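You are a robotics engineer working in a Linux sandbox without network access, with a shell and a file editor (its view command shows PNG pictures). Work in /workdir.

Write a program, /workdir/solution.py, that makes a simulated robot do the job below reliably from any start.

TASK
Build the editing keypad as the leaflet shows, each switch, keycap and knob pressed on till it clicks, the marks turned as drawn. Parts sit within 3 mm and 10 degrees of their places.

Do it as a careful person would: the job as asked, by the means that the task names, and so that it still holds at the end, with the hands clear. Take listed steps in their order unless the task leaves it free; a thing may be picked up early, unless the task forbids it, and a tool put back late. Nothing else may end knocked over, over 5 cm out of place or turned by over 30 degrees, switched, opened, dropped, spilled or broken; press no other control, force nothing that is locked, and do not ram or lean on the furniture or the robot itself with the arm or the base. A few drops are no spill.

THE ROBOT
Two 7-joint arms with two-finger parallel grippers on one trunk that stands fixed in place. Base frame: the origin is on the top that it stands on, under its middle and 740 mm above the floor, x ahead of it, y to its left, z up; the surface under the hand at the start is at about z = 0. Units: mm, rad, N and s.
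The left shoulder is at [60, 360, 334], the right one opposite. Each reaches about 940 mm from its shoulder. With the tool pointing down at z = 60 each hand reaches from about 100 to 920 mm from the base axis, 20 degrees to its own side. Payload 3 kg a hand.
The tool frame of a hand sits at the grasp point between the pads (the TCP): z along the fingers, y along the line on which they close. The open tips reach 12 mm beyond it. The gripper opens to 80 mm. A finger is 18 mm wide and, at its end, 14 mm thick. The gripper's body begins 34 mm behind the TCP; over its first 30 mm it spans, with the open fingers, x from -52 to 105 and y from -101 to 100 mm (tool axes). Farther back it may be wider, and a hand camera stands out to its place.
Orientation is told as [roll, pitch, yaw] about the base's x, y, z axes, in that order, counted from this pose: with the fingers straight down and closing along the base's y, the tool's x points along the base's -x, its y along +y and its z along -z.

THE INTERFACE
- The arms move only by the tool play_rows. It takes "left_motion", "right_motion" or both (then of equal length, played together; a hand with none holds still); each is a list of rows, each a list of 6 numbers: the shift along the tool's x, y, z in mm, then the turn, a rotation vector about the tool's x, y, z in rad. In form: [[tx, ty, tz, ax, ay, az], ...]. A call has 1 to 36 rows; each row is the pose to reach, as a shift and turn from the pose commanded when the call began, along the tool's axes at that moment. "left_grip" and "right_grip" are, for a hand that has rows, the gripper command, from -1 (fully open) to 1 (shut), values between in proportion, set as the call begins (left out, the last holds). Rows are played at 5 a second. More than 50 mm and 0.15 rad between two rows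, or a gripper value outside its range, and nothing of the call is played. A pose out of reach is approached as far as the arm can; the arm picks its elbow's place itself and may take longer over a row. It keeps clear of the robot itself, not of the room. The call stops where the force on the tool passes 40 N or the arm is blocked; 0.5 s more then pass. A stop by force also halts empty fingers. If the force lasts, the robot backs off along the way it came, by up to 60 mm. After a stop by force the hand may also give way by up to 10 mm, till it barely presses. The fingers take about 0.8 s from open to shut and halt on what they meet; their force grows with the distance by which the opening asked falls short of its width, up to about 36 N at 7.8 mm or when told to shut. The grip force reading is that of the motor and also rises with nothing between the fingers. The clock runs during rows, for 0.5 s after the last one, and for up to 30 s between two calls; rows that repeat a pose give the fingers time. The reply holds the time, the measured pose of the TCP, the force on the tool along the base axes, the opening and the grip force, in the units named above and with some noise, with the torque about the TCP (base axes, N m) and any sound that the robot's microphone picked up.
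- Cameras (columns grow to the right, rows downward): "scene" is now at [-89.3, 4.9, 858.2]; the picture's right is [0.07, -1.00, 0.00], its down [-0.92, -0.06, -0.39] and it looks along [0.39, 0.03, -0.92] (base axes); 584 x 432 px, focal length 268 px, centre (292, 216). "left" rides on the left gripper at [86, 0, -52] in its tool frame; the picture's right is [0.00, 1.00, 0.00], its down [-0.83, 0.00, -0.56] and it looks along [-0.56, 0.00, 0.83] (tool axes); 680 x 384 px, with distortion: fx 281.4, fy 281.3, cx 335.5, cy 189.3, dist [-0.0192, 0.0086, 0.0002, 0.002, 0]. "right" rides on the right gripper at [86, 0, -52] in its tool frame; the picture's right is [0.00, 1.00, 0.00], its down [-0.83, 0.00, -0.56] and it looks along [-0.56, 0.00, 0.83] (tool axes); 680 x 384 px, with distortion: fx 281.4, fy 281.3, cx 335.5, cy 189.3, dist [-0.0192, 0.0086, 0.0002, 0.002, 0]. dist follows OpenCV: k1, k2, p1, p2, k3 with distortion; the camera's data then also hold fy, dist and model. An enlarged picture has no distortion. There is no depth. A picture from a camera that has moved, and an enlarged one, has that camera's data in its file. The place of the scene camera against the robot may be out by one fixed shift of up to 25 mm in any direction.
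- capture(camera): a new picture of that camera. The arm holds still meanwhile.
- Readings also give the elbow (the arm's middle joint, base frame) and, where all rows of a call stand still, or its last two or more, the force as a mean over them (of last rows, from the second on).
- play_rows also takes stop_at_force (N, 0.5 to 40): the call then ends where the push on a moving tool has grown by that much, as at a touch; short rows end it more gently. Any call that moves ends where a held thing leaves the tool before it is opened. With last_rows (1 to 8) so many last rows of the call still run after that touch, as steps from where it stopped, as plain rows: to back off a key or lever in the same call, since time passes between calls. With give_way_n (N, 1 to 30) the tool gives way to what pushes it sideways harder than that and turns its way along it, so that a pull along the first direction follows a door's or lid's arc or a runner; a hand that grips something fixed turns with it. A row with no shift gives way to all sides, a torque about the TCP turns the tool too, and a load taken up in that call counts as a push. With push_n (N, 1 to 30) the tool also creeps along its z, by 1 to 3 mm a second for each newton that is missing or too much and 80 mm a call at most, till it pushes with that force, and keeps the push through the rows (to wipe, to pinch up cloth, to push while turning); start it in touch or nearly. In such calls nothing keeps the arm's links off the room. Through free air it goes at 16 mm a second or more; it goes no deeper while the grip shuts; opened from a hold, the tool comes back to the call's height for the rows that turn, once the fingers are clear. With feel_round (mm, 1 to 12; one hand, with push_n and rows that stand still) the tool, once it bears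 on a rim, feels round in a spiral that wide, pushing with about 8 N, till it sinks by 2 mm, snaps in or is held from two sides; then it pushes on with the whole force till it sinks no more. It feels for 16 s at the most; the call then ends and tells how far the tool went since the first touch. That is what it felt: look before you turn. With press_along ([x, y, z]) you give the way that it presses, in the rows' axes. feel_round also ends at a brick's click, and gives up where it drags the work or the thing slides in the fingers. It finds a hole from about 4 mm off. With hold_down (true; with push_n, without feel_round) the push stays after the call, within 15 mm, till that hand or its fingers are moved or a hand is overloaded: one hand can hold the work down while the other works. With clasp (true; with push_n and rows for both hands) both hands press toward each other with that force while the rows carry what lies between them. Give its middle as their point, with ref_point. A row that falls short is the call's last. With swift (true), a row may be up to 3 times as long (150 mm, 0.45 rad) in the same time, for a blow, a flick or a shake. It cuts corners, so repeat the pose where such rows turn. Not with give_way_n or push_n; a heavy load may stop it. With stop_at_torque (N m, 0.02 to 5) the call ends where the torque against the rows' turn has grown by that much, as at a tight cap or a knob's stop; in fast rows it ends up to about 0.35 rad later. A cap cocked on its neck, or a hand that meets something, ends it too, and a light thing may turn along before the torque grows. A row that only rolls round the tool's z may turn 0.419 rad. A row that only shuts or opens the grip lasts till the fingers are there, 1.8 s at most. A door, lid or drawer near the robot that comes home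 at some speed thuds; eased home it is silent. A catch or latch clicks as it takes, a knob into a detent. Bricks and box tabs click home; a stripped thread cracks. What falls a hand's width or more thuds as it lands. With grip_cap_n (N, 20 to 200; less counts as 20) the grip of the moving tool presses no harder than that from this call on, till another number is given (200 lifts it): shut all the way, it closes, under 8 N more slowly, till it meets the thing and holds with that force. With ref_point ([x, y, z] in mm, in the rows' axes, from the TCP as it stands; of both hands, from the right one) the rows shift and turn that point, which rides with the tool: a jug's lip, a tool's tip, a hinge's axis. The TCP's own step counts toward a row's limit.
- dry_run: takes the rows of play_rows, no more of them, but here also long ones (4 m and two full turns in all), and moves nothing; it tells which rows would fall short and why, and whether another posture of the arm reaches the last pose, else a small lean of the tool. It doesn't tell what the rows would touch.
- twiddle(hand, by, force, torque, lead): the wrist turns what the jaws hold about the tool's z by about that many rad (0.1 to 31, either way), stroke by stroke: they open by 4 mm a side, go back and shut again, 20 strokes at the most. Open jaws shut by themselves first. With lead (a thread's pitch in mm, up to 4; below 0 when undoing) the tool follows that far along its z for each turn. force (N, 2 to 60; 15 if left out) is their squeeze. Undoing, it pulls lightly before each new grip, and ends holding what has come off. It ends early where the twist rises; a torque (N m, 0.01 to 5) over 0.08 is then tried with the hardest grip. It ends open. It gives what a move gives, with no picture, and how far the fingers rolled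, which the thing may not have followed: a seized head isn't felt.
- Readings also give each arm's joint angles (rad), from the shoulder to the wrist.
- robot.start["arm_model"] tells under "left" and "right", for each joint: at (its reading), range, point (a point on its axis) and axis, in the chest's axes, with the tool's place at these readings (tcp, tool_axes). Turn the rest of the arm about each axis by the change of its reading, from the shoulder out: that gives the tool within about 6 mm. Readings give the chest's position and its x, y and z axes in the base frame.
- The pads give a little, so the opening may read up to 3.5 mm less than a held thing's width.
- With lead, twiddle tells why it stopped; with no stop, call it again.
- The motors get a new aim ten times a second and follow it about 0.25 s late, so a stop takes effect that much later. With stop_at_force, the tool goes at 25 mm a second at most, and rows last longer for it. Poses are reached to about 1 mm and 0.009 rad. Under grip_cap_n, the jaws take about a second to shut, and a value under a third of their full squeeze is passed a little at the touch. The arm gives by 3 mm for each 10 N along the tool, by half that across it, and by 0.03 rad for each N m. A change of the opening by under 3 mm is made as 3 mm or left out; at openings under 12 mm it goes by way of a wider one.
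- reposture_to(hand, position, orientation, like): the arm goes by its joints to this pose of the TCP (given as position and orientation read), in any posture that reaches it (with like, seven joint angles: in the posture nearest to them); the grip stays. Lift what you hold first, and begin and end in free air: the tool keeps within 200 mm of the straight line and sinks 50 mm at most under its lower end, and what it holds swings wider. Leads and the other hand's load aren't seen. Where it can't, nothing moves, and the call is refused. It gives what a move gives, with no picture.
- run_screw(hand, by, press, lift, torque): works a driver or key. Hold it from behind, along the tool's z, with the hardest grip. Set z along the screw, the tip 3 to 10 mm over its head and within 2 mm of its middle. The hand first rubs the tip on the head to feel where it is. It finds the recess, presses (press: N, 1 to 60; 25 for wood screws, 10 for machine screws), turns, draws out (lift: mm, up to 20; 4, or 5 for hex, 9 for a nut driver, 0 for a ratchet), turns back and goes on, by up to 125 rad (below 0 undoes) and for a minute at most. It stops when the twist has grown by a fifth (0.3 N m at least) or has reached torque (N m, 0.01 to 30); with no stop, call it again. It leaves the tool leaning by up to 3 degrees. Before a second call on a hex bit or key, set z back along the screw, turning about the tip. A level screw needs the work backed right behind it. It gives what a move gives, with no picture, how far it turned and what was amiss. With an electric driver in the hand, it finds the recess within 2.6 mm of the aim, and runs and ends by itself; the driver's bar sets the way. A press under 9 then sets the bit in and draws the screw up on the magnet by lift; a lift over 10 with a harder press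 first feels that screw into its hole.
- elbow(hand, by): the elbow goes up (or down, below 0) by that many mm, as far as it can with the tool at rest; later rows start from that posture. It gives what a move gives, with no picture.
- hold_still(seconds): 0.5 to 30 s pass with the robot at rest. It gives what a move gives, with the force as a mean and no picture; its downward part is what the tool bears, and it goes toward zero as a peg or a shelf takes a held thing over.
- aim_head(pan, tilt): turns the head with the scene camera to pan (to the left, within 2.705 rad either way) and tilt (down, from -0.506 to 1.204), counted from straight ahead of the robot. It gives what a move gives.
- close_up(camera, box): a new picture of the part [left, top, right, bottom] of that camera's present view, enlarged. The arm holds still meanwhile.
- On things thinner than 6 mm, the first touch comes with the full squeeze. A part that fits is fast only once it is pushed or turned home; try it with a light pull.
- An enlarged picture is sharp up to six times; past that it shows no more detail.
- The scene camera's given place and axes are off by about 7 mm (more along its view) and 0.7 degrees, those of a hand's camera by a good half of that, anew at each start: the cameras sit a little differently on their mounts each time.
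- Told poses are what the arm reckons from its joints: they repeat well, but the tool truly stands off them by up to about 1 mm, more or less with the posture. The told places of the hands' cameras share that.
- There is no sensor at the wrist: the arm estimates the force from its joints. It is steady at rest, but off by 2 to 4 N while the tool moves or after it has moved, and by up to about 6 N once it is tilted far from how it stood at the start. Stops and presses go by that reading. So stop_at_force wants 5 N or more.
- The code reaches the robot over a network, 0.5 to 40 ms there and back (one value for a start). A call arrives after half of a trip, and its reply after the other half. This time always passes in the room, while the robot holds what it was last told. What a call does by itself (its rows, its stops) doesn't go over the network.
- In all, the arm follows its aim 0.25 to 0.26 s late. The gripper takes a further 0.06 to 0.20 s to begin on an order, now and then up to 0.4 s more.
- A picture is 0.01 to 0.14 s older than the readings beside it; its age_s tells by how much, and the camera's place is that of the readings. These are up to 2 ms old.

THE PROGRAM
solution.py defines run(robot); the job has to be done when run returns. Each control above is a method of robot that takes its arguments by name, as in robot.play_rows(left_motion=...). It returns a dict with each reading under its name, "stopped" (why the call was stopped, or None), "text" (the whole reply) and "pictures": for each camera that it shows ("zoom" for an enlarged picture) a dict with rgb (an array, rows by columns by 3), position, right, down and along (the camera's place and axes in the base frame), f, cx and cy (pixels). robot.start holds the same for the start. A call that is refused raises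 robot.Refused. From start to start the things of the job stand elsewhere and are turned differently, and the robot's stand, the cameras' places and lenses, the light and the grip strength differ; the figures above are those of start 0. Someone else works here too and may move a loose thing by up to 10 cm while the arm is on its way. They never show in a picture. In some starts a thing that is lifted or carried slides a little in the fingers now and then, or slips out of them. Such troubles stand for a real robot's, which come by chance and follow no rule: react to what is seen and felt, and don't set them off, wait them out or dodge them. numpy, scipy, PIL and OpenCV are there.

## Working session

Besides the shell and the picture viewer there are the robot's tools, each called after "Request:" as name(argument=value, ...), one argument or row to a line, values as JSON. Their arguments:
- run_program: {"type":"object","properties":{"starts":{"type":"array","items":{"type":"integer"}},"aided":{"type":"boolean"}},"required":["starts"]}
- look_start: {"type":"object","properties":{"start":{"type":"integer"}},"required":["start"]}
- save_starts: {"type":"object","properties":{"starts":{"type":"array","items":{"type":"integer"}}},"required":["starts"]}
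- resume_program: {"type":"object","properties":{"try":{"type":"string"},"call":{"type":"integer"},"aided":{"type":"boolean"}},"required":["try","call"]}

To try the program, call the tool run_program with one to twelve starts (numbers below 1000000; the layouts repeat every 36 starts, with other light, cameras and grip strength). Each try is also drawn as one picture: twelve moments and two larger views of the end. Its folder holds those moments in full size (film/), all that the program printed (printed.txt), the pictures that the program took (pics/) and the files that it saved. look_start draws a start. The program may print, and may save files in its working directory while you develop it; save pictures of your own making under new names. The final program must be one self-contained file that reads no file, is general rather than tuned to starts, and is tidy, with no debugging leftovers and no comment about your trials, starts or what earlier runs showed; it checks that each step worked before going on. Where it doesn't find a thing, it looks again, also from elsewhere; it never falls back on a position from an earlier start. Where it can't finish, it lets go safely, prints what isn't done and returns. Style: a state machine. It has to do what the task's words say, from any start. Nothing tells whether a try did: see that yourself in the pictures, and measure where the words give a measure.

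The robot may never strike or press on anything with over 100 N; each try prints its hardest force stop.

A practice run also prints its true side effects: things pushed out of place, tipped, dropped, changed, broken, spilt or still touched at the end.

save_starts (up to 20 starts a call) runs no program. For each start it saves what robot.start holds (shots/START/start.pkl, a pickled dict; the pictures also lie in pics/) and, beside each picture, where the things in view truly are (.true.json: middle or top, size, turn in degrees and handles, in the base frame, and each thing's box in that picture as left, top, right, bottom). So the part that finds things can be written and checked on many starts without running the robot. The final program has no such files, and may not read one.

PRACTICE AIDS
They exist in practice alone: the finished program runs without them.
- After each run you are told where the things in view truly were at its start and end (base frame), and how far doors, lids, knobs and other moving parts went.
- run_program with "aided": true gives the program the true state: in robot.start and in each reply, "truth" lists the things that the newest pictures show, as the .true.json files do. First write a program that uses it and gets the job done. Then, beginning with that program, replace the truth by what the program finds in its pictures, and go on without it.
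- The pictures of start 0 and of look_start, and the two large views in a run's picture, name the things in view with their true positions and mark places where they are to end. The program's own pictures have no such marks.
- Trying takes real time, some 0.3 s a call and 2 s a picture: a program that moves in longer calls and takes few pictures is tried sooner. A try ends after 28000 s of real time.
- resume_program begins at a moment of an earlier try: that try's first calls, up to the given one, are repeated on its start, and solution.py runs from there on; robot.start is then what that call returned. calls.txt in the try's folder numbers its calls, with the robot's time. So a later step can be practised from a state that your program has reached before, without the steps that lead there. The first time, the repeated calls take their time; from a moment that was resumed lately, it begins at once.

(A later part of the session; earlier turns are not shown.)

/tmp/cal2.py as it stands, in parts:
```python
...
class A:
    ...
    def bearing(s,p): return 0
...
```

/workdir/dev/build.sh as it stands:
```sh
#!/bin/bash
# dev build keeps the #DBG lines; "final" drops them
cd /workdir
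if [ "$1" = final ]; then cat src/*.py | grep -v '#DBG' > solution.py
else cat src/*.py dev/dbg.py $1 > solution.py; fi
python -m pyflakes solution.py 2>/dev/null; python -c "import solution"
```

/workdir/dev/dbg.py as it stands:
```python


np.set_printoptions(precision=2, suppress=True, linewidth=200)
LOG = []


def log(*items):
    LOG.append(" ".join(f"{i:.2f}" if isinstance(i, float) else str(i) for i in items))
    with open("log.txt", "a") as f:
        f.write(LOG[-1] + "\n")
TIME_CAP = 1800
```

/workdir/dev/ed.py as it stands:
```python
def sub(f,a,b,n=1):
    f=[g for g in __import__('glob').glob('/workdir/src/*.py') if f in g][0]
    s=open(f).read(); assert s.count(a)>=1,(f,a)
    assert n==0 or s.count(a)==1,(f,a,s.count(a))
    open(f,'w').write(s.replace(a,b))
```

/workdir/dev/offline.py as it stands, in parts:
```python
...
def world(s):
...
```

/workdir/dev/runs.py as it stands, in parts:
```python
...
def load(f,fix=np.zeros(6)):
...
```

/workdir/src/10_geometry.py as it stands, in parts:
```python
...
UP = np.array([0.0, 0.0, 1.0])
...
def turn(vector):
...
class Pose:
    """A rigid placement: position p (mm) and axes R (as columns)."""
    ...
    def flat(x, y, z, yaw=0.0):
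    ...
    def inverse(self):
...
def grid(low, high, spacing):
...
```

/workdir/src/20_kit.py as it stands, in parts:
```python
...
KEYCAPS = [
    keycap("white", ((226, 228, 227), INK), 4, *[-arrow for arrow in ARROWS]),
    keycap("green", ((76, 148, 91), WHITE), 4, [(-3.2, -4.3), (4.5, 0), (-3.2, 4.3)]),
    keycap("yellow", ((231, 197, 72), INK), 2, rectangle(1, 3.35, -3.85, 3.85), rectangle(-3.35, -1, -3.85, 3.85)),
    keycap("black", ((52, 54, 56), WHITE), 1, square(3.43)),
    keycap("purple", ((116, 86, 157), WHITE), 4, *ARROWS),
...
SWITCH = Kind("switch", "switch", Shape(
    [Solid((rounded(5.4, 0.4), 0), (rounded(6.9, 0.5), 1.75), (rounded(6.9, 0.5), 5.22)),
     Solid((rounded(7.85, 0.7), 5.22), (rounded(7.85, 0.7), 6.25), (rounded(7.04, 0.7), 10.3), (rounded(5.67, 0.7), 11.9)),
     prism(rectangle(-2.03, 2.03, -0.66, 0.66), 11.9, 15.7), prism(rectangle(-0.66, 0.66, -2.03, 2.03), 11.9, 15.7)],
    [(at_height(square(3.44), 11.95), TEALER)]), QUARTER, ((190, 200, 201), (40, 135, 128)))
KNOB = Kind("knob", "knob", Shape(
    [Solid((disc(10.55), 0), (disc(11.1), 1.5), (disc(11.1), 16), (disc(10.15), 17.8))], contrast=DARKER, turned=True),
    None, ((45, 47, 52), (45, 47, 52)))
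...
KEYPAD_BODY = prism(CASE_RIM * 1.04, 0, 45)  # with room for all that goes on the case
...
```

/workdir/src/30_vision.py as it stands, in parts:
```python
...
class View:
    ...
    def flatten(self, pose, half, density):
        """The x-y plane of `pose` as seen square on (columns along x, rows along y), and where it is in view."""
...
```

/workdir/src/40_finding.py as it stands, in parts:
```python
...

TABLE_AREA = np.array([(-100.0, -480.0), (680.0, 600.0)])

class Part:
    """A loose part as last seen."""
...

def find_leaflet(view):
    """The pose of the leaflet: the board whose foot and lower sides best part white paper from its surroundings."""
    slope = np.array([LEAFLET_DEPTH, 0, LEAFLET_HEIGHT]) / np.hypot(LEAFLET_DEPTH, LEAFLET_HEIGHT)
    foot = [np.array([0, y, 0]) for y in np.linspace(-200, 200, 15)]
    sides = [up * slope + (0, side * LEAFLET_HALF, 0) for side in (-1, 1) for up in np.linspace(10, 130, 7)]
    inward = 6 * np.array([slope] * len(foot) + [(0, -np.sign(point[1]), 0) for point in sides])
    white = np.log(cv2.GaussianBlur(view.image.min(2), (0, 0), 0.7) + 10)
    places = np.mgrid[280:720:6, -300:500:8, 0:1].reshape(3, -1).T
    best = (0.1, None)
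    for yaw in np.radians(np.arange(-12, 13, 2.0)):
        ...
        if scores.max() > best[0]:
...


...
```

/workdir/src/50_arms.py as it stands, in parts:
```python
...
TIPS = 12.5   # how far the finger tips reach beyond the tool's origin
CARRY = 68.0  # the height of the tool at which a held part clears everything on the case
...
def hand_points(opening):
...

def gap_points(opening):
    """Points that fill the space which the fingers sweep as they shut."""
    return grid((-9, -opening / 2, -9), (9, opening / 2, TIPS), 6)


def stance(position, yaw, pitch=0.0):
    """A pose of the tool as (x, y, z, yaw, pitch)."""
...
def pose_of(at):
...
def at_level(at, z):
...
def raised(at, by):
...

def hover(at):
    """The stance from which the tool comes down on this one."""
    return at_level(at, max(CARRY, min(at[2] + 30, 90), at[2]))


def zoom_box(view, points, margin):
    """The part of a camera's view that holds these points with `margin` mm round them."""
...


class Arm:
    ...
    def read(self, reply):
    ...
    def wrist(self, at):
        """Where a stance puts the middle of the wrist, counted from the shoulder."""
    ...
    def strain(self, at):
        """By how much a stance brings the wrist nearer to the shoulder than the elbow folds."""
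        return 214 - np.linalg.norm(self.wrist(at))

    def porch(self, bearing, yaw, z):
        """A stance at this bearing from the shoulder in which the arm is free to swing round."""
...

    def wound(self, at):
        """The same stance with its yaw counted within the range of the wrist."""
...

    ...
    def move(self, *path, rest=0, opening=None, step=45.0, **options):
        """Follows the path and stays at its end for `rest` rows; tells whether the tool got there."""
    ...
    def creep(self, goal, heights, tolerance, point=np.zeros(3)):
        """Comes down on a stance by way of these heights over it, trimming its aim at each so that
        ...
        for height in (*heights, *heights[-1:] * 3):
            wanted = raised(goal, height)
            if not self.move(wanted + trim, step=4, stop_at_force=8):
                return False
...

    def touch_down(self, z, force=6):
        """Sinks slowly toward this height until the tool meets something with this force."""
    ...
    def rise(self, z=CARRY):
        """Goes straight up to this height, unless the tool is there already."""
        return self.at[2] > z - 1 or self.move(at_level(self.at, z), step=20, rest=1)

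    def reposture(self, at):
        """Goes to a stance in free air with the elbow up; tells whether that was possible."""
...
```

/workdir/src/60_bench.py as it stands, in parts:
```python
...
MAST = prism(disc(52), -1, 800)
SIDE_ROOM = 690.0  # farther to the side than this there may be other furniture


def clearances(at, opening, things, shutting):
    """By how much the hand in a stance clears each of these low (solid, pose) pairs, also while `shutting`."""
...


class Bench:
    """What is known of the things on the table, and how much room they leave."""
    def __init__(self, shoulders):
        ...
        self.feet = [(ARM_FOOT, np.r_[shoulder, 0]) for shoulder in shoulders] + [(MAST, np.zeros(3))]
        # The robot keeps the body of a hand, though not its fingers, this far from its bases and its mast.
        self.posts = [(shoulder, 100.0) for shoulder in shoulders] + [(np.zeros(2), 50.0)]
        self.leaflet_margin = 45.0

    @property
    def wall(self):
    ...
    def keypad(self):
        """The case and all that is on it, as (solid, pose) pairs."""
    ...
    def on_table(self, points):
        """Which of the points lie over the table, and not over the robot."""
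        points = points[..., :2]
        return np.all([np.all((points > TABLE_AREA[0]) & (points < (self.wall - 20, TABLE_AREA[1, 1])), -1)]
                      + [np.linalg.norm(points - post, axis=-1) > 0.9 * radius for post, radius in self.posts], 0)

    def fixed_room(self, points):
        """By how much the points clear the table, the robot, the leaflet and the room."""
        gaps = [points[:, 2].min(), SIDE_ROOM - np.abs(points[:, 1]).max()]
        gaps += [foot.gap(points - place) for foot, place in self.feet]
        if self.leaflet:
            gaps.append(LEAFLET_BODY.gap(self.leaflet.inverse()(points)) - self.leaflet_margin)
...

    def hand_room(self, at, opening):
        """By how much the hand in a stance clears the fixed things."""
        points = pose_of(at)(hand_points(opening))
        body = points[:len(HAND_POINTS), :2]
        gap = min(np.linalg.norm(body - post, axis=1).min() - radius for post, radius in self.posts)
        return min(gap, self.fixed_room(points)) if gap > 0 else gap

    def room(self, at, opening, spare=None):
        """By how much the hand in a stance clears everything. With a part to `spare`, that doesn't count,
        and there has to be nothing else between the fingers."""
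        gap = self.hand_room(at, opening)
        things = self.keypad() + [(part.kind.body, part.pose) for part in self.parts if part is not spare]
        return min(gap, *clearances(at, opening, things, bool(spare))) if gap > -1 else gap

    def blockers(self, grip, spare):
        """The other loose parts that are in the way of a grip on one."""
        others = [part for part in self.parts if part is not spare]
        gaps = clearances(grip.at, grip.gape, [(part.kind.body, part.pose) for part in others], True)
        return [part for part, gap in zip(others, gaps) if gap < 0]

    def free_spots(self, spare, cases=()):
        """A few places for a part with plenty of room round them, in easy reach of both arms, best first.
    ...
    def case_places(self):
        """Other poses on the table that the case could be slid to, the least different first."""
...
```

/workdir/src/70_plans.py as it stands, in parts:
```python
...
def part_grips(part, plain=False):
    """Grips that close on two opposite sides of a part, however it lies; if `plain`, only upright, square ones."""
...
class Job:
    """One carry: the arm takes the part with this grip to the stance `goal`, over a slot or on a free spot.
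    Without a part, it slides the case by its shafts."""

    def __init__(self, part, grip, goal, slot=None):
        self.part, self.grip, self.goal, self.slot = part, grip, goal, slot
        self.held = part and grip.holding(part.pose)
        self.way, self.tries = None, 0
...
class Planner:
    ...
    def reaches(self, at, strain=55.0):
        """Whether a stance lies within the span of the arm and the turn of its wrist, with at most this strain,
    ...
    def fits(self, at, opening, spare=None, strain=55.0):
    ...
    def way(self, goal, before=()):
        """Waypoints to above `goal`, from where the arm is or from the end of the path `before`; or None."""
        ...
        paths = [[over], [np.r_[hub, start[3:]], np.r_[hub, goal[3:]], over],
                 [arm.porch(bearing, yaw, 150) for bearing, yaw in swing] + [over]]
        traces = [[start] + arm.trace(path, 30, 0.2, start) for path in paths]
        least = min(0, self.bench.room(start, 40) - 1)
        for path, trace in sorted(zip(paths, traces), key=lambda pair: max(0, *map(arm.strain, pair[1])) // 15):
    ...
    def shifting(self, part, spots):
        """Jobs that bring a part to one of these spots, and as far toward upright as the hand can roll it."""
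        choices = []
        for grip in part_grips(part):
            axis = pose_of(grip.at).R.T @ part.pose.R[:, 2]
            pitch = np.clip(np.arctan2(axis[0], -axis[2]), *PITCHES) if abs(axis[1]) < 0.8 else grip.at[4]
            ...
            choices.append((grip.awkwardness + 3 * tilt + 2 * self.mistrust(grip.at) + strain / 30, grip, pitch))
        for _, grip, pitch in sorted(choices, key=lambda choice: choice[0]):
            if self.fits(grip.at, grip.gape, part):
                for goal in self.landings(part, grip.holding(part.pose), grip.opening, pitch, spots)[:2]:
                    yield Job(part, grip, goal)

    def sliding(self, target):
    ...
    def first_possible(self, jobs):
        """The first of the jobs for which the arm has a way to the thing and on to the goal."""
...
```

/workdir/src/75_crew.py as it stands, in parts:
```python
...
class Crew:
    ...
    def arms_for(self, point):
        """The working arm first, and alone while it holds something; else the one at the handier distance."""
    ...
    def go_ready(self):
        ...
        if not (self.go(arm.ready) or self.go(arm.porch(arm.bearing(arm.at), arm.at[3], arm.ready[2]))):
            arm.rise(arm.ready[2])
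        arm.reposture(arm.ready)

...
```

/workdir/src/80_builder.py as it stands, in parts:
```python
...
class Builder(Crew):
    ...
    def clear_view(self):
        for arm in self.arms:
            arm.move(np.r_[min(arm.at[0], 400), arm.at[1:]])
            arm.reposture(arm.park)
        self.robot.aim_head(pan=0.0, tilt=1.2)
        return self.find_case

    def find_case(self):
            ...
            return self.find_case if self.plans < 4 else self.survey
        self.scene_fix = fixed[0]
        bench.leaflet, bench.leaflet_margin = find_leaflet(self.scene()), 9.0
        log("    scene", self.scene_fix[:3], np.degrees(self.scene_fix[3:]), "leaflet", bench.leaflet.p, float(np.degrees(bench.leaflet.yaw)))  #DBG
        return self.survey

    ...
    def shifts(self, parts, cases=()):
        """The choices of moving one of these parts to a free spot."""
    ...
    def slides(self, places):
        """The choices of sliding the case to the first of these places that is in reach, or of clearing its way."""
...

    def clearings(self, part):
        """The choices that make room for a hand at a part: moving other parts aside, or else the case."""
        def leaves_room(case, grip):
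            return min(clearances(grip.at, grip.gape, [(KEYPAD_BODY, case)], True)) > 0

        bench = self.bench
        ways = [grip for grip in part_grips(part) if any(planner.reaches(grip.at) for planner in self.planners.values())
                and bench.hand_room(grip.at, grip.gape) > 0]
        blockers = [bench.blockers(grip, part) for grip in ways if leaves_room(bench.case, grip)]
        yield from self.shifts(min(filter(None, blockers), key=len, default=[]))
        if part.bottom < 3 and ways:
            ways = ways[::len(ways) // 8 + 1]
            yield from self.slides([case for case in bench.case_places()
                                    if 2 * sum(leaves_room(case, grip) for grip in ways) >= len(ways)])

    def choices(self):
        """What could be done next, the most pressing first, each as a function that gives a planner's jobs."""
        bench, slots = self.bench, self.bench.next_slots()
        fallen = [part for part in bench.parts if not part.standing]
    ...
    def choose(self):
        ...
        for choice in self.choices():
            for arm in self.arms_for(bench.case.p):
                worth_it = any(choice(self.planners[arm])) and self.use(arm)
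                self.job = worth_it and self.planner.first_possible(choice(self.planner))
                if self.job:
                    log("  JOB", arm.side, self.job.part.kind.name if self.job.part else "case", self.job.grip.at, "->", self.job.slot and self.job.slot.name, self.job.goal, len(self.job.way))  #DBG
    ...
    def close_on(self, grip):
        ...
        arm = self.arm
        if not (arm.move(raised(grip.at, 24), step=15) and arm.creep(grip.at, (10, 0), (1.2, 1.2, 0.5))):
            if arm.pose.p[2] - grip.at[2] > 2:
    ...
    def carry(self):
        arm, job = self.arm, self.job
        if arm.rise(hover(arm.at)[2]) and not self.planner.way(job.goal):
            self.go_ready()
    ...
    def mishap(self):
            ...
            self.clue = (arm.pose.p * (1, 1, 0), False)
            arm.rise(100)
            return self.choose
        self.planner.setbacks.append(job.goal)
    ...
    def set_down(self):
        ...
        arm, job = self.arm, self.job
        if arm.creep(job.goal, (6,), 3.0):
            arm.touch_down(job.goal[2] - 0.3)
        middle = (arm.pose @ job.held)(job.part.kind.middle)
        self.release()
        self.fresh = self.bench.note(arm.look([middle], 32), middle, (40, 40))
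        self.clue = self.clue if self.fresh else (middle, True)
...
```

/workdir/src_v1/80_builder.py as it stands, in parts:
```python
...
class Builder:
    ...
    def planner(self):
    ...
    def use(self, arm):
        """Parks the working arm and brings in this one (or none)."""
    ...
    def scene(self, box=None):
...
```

View /tmp/m.png

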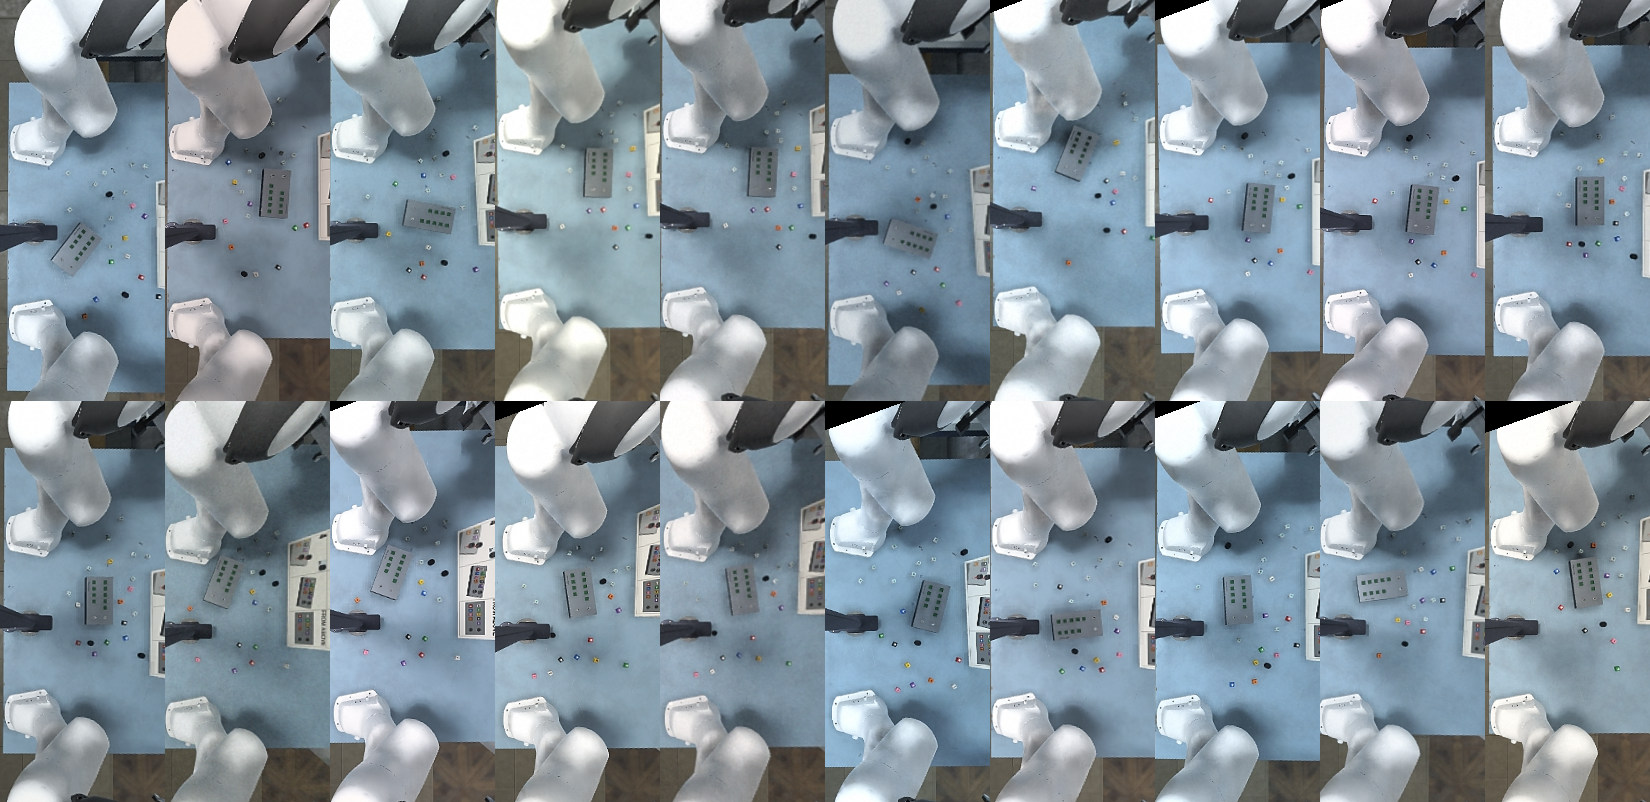

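```bash
cd /workdir; cat > /tmp/e.py <<'E'
import sys; sys.path.insert(0,'dev')
from ed import sub
# ---- slanted approach
sub('50_','''def hover(at):
    """The stance from which the tool comes down on this one."""
    return at_level(at, max(CARRY, min(at[2] + 30, 90), at[2]))
''','''def backed(at, rise):
    """The stance in which the hand is this much higher, drawn back along its fingers."""
    return at + np.r_[rise * np.tan(at[4]) * np.array([np.cos(at[3]), np.sin(at[3])]), rise, 0, 0]


def hover(at):
    """The stance from which the tool comes down on this one."""
    return backed(at, max(CARRY - at[2], min(30, 90 - at[2]), 0))
''')
sub('50_','''            wanted = raised(goal, height)
''','''            wanted = backed(goal, height)
''')
sub('50_','''        """Goes straight up to this height, unless the tool is there already."""
        return self.at[2] > z - 1 or self.move(at_level(self.at, z), step=20, rest=1)''','''        """Draws back along the fingers to this height, unless the tool is there already."""
        return self.at[2] > z - 1 or self.move(backed(self.at, z - self.at[2]), step=20, rest=1)''')
sub('80_','arm.move(raised(grip.at, 24), step=15)','arm.move(backed(grip.at, 24), step=15)')
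sub('75_','''            arm.rise(arm.ready[2])
''','''            arm.move(at_level(arm.at, arm.ready[2]))
''')
sub('80_','''            arm.rise(100)
''','''            arm.move(at_level(arm.at, max(100, arm.at[2])))
''')
sub('50_','''        """By how much a stance brings the wrist nearer to the shoulder than the elbow folds."""
        return 214 - np.linalg.norm(self.wrist(at))
''','''        """By how much a stance brings the wrist nearer to the shoulder than the arm folds.
        Fingers that point away from the shoulder need more room."""
        outward = -np.sin(at[4]) * np.cos(at[3] - self.bearing(at))
        return 214 + 120 * max(0, outward) - np.linalg.norm(self.wrist(at))
''')
sub('50_','''    def wound(self, at):''','''    def swung(self, at, bearing):
        """The same stance, swung round the shoulder to this bearing."""
        swing = bearing - self.bearing(at)
        return np.r_[self.shoulder + turn(swing * UP)[:2, :2] @ (at[:2] - self.shoulder), at[2], at[3] + swing, at[4]]

    def wound(self, at):''')
sub('70_','''                 [arm.porch(bearing, yaw, 150) for bearing, yaw in swing] + [over]]
''','''                 [arm.porch(bearing, yaw, 150) for bearing, yaw in swing] + [over]]
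        paths += [[arm.swung(backed(at, 15), bearing) for bearing, _ in swing] + [over] for at in (start, over) if at[4]]
''')
# ---- keep-out zones
sub('60_','''SIDE_ROOM = 690.0  # farther to the side than this there may be other furniture
''','''# The robot keeps its hands out of a barrel round the base of each arm: heights, and the radius at each.
KEEP_OUT = (15, 33, 70, 130), (80, 96, 97, 91)
''')
sub('60_','''        # The robot keeps the body of a hand, though not its fingers, this far from its bases and its mast.
        self.posts = [(shoulder, 100.0) for shoulder in shoulders] + [(np.zeros(2), 50.0)]
        self.leaflet_margin = 45.0
''','''        self.posts = [(shoulder, 100.0) for shoulder in shoulders] + [(np.zeros(2), 50.0)]
        self.barrels = [shoulder + (6.5, -6 * np.sign(shoulder[1])) for shoulder in shoulders]
        self.leaflet_margin, self.right_edge = 45.0, TABLE_AREA[0, 1]
''')
sub('60_','''        points = points[..., :2]
        return np.all([np.all((points > TABLE_AREA[0]) & (points < (self.wall - 20, TABLE_AREA[1, 1])), -1)]
''','''        points = points[..., :2]
        low, high = (TABLE_AREA[0, 0], self.right_edge + 20), (self.wall - 20, self.right_edge + TABLE_WIDTH - 60)
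        return np.all([np.all((points > low) & (points < high), -1)]
''')
sub('60_','''        """By how much the points clear the table, the robot, the leaflet and the room."""
        gaps = [points[:, 2].min(), SIDE_ROOM - np.abs(points[:, 1]).max()]
        gaps += [foot.gap(points - place) for foot, place in self.feet]
''','''        """By how much the points clear the table, the robot, the leaflet and the walls behind and to the left."""
        gaps = [points[:, 2].min(), self.right_edge + TABLE_WIDTH + 50 - points[:, 1].max()]
        gaps += [foot.gap(points - place) for foot, place in self.feet]
        radii = np.interp(points[:, 2], *KEEP_OUT)
        gaps += [(np.linalg.norm(points[:, :2] - barrel, axis=1) - radii).min() for barrel in self.barrels]
''')
s=open('src/60_bench.py').read()
a,b=s.index('    def hand_room('),s.index('    def free_spots(')
s=s[:a]+'''    def hand_room(self, at, opening):
        """By how much the hand in a stance clears the fixed things."""
        return self.fixed_room(pose_of(at)(hand_points(opening)))

    def room(self, at, opening, spare=None):
        """By how much the hand clears everything in a stance and on its way down to it. With a part to `spare`,
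        that doesn't count, and there has to be nothing else between the fingers."""
        gap = self.hand_room(at, opening)
        if gap < -1:
            return gap
        points = sweep(at, opening, bool(spare))
        things = self.keypad() + [(part.kind.body, part.pose) for part in self.parts if part is not spare]
        return min(self.fixed_room(points), *clearances(points, things))

    def blockers(self, points, spare):
        """The loose parts, but for one to `spare`, that any of these points would meet."""
        others = [part for part in self.parts if part is not spare]
        gaps = clearances(points, [(part.kind.body, part.pose) for part in others])
        return [part for part, gap in zip(others, gaps) if gap < 0]

'''+s[b:]
a,b=s.index('def clearances('),s.index('class Bench')
s=s[:a]+'''def clearances(points, things):
    """By how much the points clear each of these low (solid, pose) pairs."""
    low = points[points[:, 2] < 66]
    for body, pose in things:
        near = low[np.linalg.norm(low - pose(body.middle), axis=1) < body.radius + 3]
        yield body.gap(pose.inverse()(near)) - 0.7 if len(near) else np.inf


'''+s[b:]
open('src/60_bench.py','w').write(s)
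sub('50_','''def gap_points(opening):
    """Points that fill the space which the fingers sweep as they shut."""
    return grid((-9, -opening / 2, -9), (9, opening / 2, TIPS), 6)


''','')
sub('50_','''def zoom_box(''','''def sweep(at, opening, shutting):
    """Points of the hand in a stance and on its way down to it; if it is `shutting`, also between its fingers."""
    between = grid((-9, -opening / 2, -9), (9, opening / 2, TIPS), 6)
    points = pose_of(at)(np.vstack([hand_points(opening)] + [between] * shutting))
    rises = (0, 9, 18, 32) if at[4] and at[2] < 50 else (0,)
    return np.vstack([points + (backed(at, rise) - at)[:3] for rise in rises])


def zoom_box(''')
# ---- table edge
sub('40_','TABLE_AREA = np.array([(-100.0, -480.0), (680.0, 600.0)])','''TABLE_AREA = np.array([(-100.0, -660.0), (680.0, 760.0)])  # where there may be table
TABLE_WIDTH = 1225.0''')
sub('40_','''def find_leaflet(view):''','''def find_edge(view):
    """How far to the side the table's right edge lies: where the colour changes all along a line."""
    image, seen = view.flatten(Pose((220, -550, 0)), (330, 180), 0.25)
    logs = cv2.GaussianBlur(np.log(image + 20), (0, 0), 1.0)
    tint = logs - 0.7 * logs.mean(2, keepdims=True)
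    steps = np.minimum(np.linalg.norm(tint[4:] - tint[:-4], axis=2), 0.15) * seen[4:] * seen[:-4]
    return -722.0 + 4 * steps.mean(1).argmax()


def find_leaflet(view):''')
sub('80_','''        for arm in self.arms:
            arm.move(np.r_[min(arm.at[0], 400), arm.at[1:]])
            arm.reposture(arm.park)
        self.robot.aim_head(pan=0.0, tilt=1.2)
        return self.find_case
''','''        """Parks the arms out of the scene camera's way, the left one clear of the wall beside the table."""
        left, right = self.arms
        for arm in self.arms:
            arm.move(np.r_[min(arm.at[0], 400), arm.at[1:]])
        right.reposture(right.park)
        self.robot.aim_head(pan=0.0, tilt=1.2)
        self.bench.right_edge = find_edge(self.scene())
        left.park[1] = min(left.park[1], self.bench.right_edge + TABLE_WIDTH - 75)
        left.reposture(left.park)
        return self.find_case
''')
sub('80_','''        self.scene_fix = fixed[0]
        bench.leaflet, bench.leaflet_margin = find_leaflet(self.scene()), 9.0
        log("    scene", self.scene_fix[:3],''','''        self.scene_fix = fixed[0]
        whole = self.scene()
        bench.leaflet, bench.leaflet_margin, bench.right_edge = find_leaflet(whole), 9.0, find_edge(whole)
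        log("    scene", bench.right_edge, self.scene_fix[:3],''')
# ---- clearings
s=open('src/80_builder.py').read()
a,b=s.index('    def clearings('),s.index('    def choices(')
s=s[:a]+'''    def clearings(self, part):
        """The choices that make room for a hand at a part: moving other parts aside, or else the case."""
        def leaves_room(case, points):
            return min(clearances(points, [(KEYPAD_BODY, case)])) > 0

        bench, planners = self.bench, self.planners.values()
        ways = (sweep(grip.at, grip.gape, True) for grip in part_grips(part)
                if any(planner.reaches(grip.at) for planner in planners) and bench.hand_room(grip.at, grip.gape) > 0)
        ways = [points[points[:, 2] < 66] for points in ways if bench.fixed_room(points) > 0]
        log("    stuck", part.kind.name, part.middle, len(ways))  #DBG
        blockers = [bench.blockers(points, part) for points in ways if leaves_room(bench.case, points)]
        yield from self.shifts(min(filter(None, blockers), key=len, default=[]))
        if part.bottom < 3 and len(blockers) < 0.7 * len(ways):
            ways = ways[::len(ways) // 12 + 1]
            yield from self.slides([case for case in bench.case_places()
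                                    if all(leaves_room(case, points) for points in ways)])

'''+s[b:]
open('src/80_builder.py','w').write(s)
# ---- choice of arm
sub('80_','''            for arm in self.arms_for(bench.case.p):
                worth_it = any(choice(self.planners[arm])) and self.use(arm)
                self.job = worth_it and self.planner.first_possible(choice(self.planner))
''','''            costs = {arm: job.cost + 0.7 * (arm is not self.arm) for arm in self.arms_for(bench.case.p)
                     for job in itertools.islice(choice(self.planners[arm]), 1)}
            for arm in sorted(costs, key=costs.get):
                self.job = self.use(arm) and self.planner.first_possible(choice(self.planner))
''')
sub('70_','''    Without a part, it slides the case by its shafts."""

    def __init__(self, part, grip, goal, slot=None):
        self.part, self.grip, self.goal, self.slot = part, grip, goal, slot
''','''    Without a part, it slides the case by its shafts. Of the jobs of two arms, the one of less `cost` is preferred."""

    def __init__(self, part, grip, goal, slot=None, cost=0.0):
        self.part, self.grip, self.goal, self.slot, self.cost = part, grip, goal, slot, cost
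''')
sub('70_','''        choices = []
        for grip in part_grips(part):
''','''        choices, across = [], max(0, -self.arm.sign * part.middle[1] - 150) / 200
        for grip in part_grips(part):
''')
sub('70_','''        for _, grip, pitch in sorted(choices, key=lambda choice: choice[0]):''','''        for cost, grip, pitch in sorted(choices, key=lambda choice: choice[0]):''')
sub('70_','''                    yield Job(part, grip, goal)
''','''                    yield Job(part, grip, goal, cost=cost + across)
''')
sub('80_','''        if arm.rise(hover(arm.at)[2]) and not self.planner.way(job.goal):''','''        if arm.rise(hover(arm.at)[2]) and (arm.slouches or not self.planner.way(job.goal)):''')
sub('80_','''        if arm.creep(job.goal, (6,), 3.0):
            arm.touch_down(job.goal[2] - 0.3)
''','''        if arm.creep(job.goal, (6,), 3.0):
            arm.touch_down(job.goal[2] - 0.3)
        if arm.pose.p[2] > job.goal[2] + 9 and job.tries < 9:
            return self.mishap
''')
E
python /tmp/e.py; cat > /tmp/a.py <<'E'
exec(open('/workdir/dev/offline.py').read())
D=[d for r in('030_start36','031_start39') for d in pickle.load(open(f'runs/{r}/guard.pkl','rb')) if d[1].any()]
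b,tc=world(0); B=b.bench; B.right_edge=-400; B.leaflet=None; B.case=Pose.flat(500,-300,0)
def barrel(p): return min((np.linalg.norm(p[:,:2]-c,axis=1)-np.interp(p[:,2],*KEEP_OUT)).min() for c in B.barrels)
g=np.array([barrel(pose_of(at)(hand_points(op))) for s,post,at,op in D]); print(np.percentile(g,[0,5,25,50,75,95,99,100]))
at=stance((200,100,20),.7,.85); print(pose_of(at).inverse()(backed(at,20)[:3]))
for kind in (SWITCH,KEYCAPS[0],KNOB):
  for bear in (-1.4,-.5,.3,1.2,1.55):
    out=[]
    for yaw in (0,.4,.8,1.2):
        for r in range(98,135,2):
            p=Part(kind,Pose.flat(60+r*np.cos(bear),360+r*np.sin(bear),0,bear+yaw),1); B.parts=[p]
            G=[g for g in part_grips(p) if abs(g.at[4])>.45 and b.planners[b.arms[0]].fits(g.at,g.gape,p)]
            if G: out.append(f"{r}(p{G[0].at[4]} a{G[0].aside:.0f})"); break
        if kind is KNOB: break
    print(kind.name,bear,*out)
E
time python /tmp/a.py
```

```text
[-20.31 -13.87  -7.79  -3.84  -2.63  -1.59  -0.63  -0.32]
[  0.    0.  -30.3]
switch -1.4 112(p0.85 a26) 112(p0.85 a28) 112(p0.85 a27) 112(p0.85 a26)
switch -0.5 112(p0.95 a26) 112(p0.85 a27) 112(p0.85 a-27) 112(p0.85 a-27)
switch 0.3 108(p0.95 a-27) 106(p0.95 a28) 108(p0.95 a26) 108(p0.95 a-27)
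switch 1.2 104(p0.85 a-26) 104(p0.95 a-26) 102(p0.95 a-26) 102(p0.95 a-28)
switch 1.55 108(p0.95 a28) 110(p-0.5 a-27) 110(p0.85 a-27) 110(p0.85 a-27)
white keycap -1.4 116(p0.85 a24) 116(p0.85 a27) 116(p0.85 a26) 116(p0.85 a24)
white keycap -0.5 116(p0.85 a24) 114(p0.85 a26) 114(p0.85 a-26) 114(p0.85 a-26)
white keycap 0.3 114(p0.85 a-25) 112(p0.85 a26) 112(p0.85 a-26) 112(p0.85 a-26)
white keycap 1.2 108(p0.85 a-24) 108(p0.85 a-24) 108(p0.85 a-26) 108(p0.85 a-26)
white keycap 1.55 112(p0.85 a26) 112(p0.85 a26) 114(p0.85 a-26) 114(p0.85 a-26)
knob -1.4 112(p0.85 a25)
knob -0.5 112(p0.95 a-25)
knob 0.3 108(p0.85 a-25)
knob 1.2 104(p0.95 a-13)
knob 1.55 110(p-0.5 a-25)
real	2m43.199s
user	2m43.104s
sys	0m0.127s
```

```bash
cd /workdir && dev/build.sh && wc -l solution.py src/* && python -c "import solution" && ls runs | tail -5
```

```text
  2004 solution.py
   137 src/10_geometry.py
   117 src/20_kit.py
   176 src/30_vision.py
   235 src/40_finding.py
    92 src/45_fallen.py
   251 src/50_arms.py
   211 src/60_bench.py
   216 src/70_plans.py
   183 src/75_crew.py
   375 src/80_builder.py
  3997 total
029_start89
029_start90
029_start91
030_start36
031_start39
```

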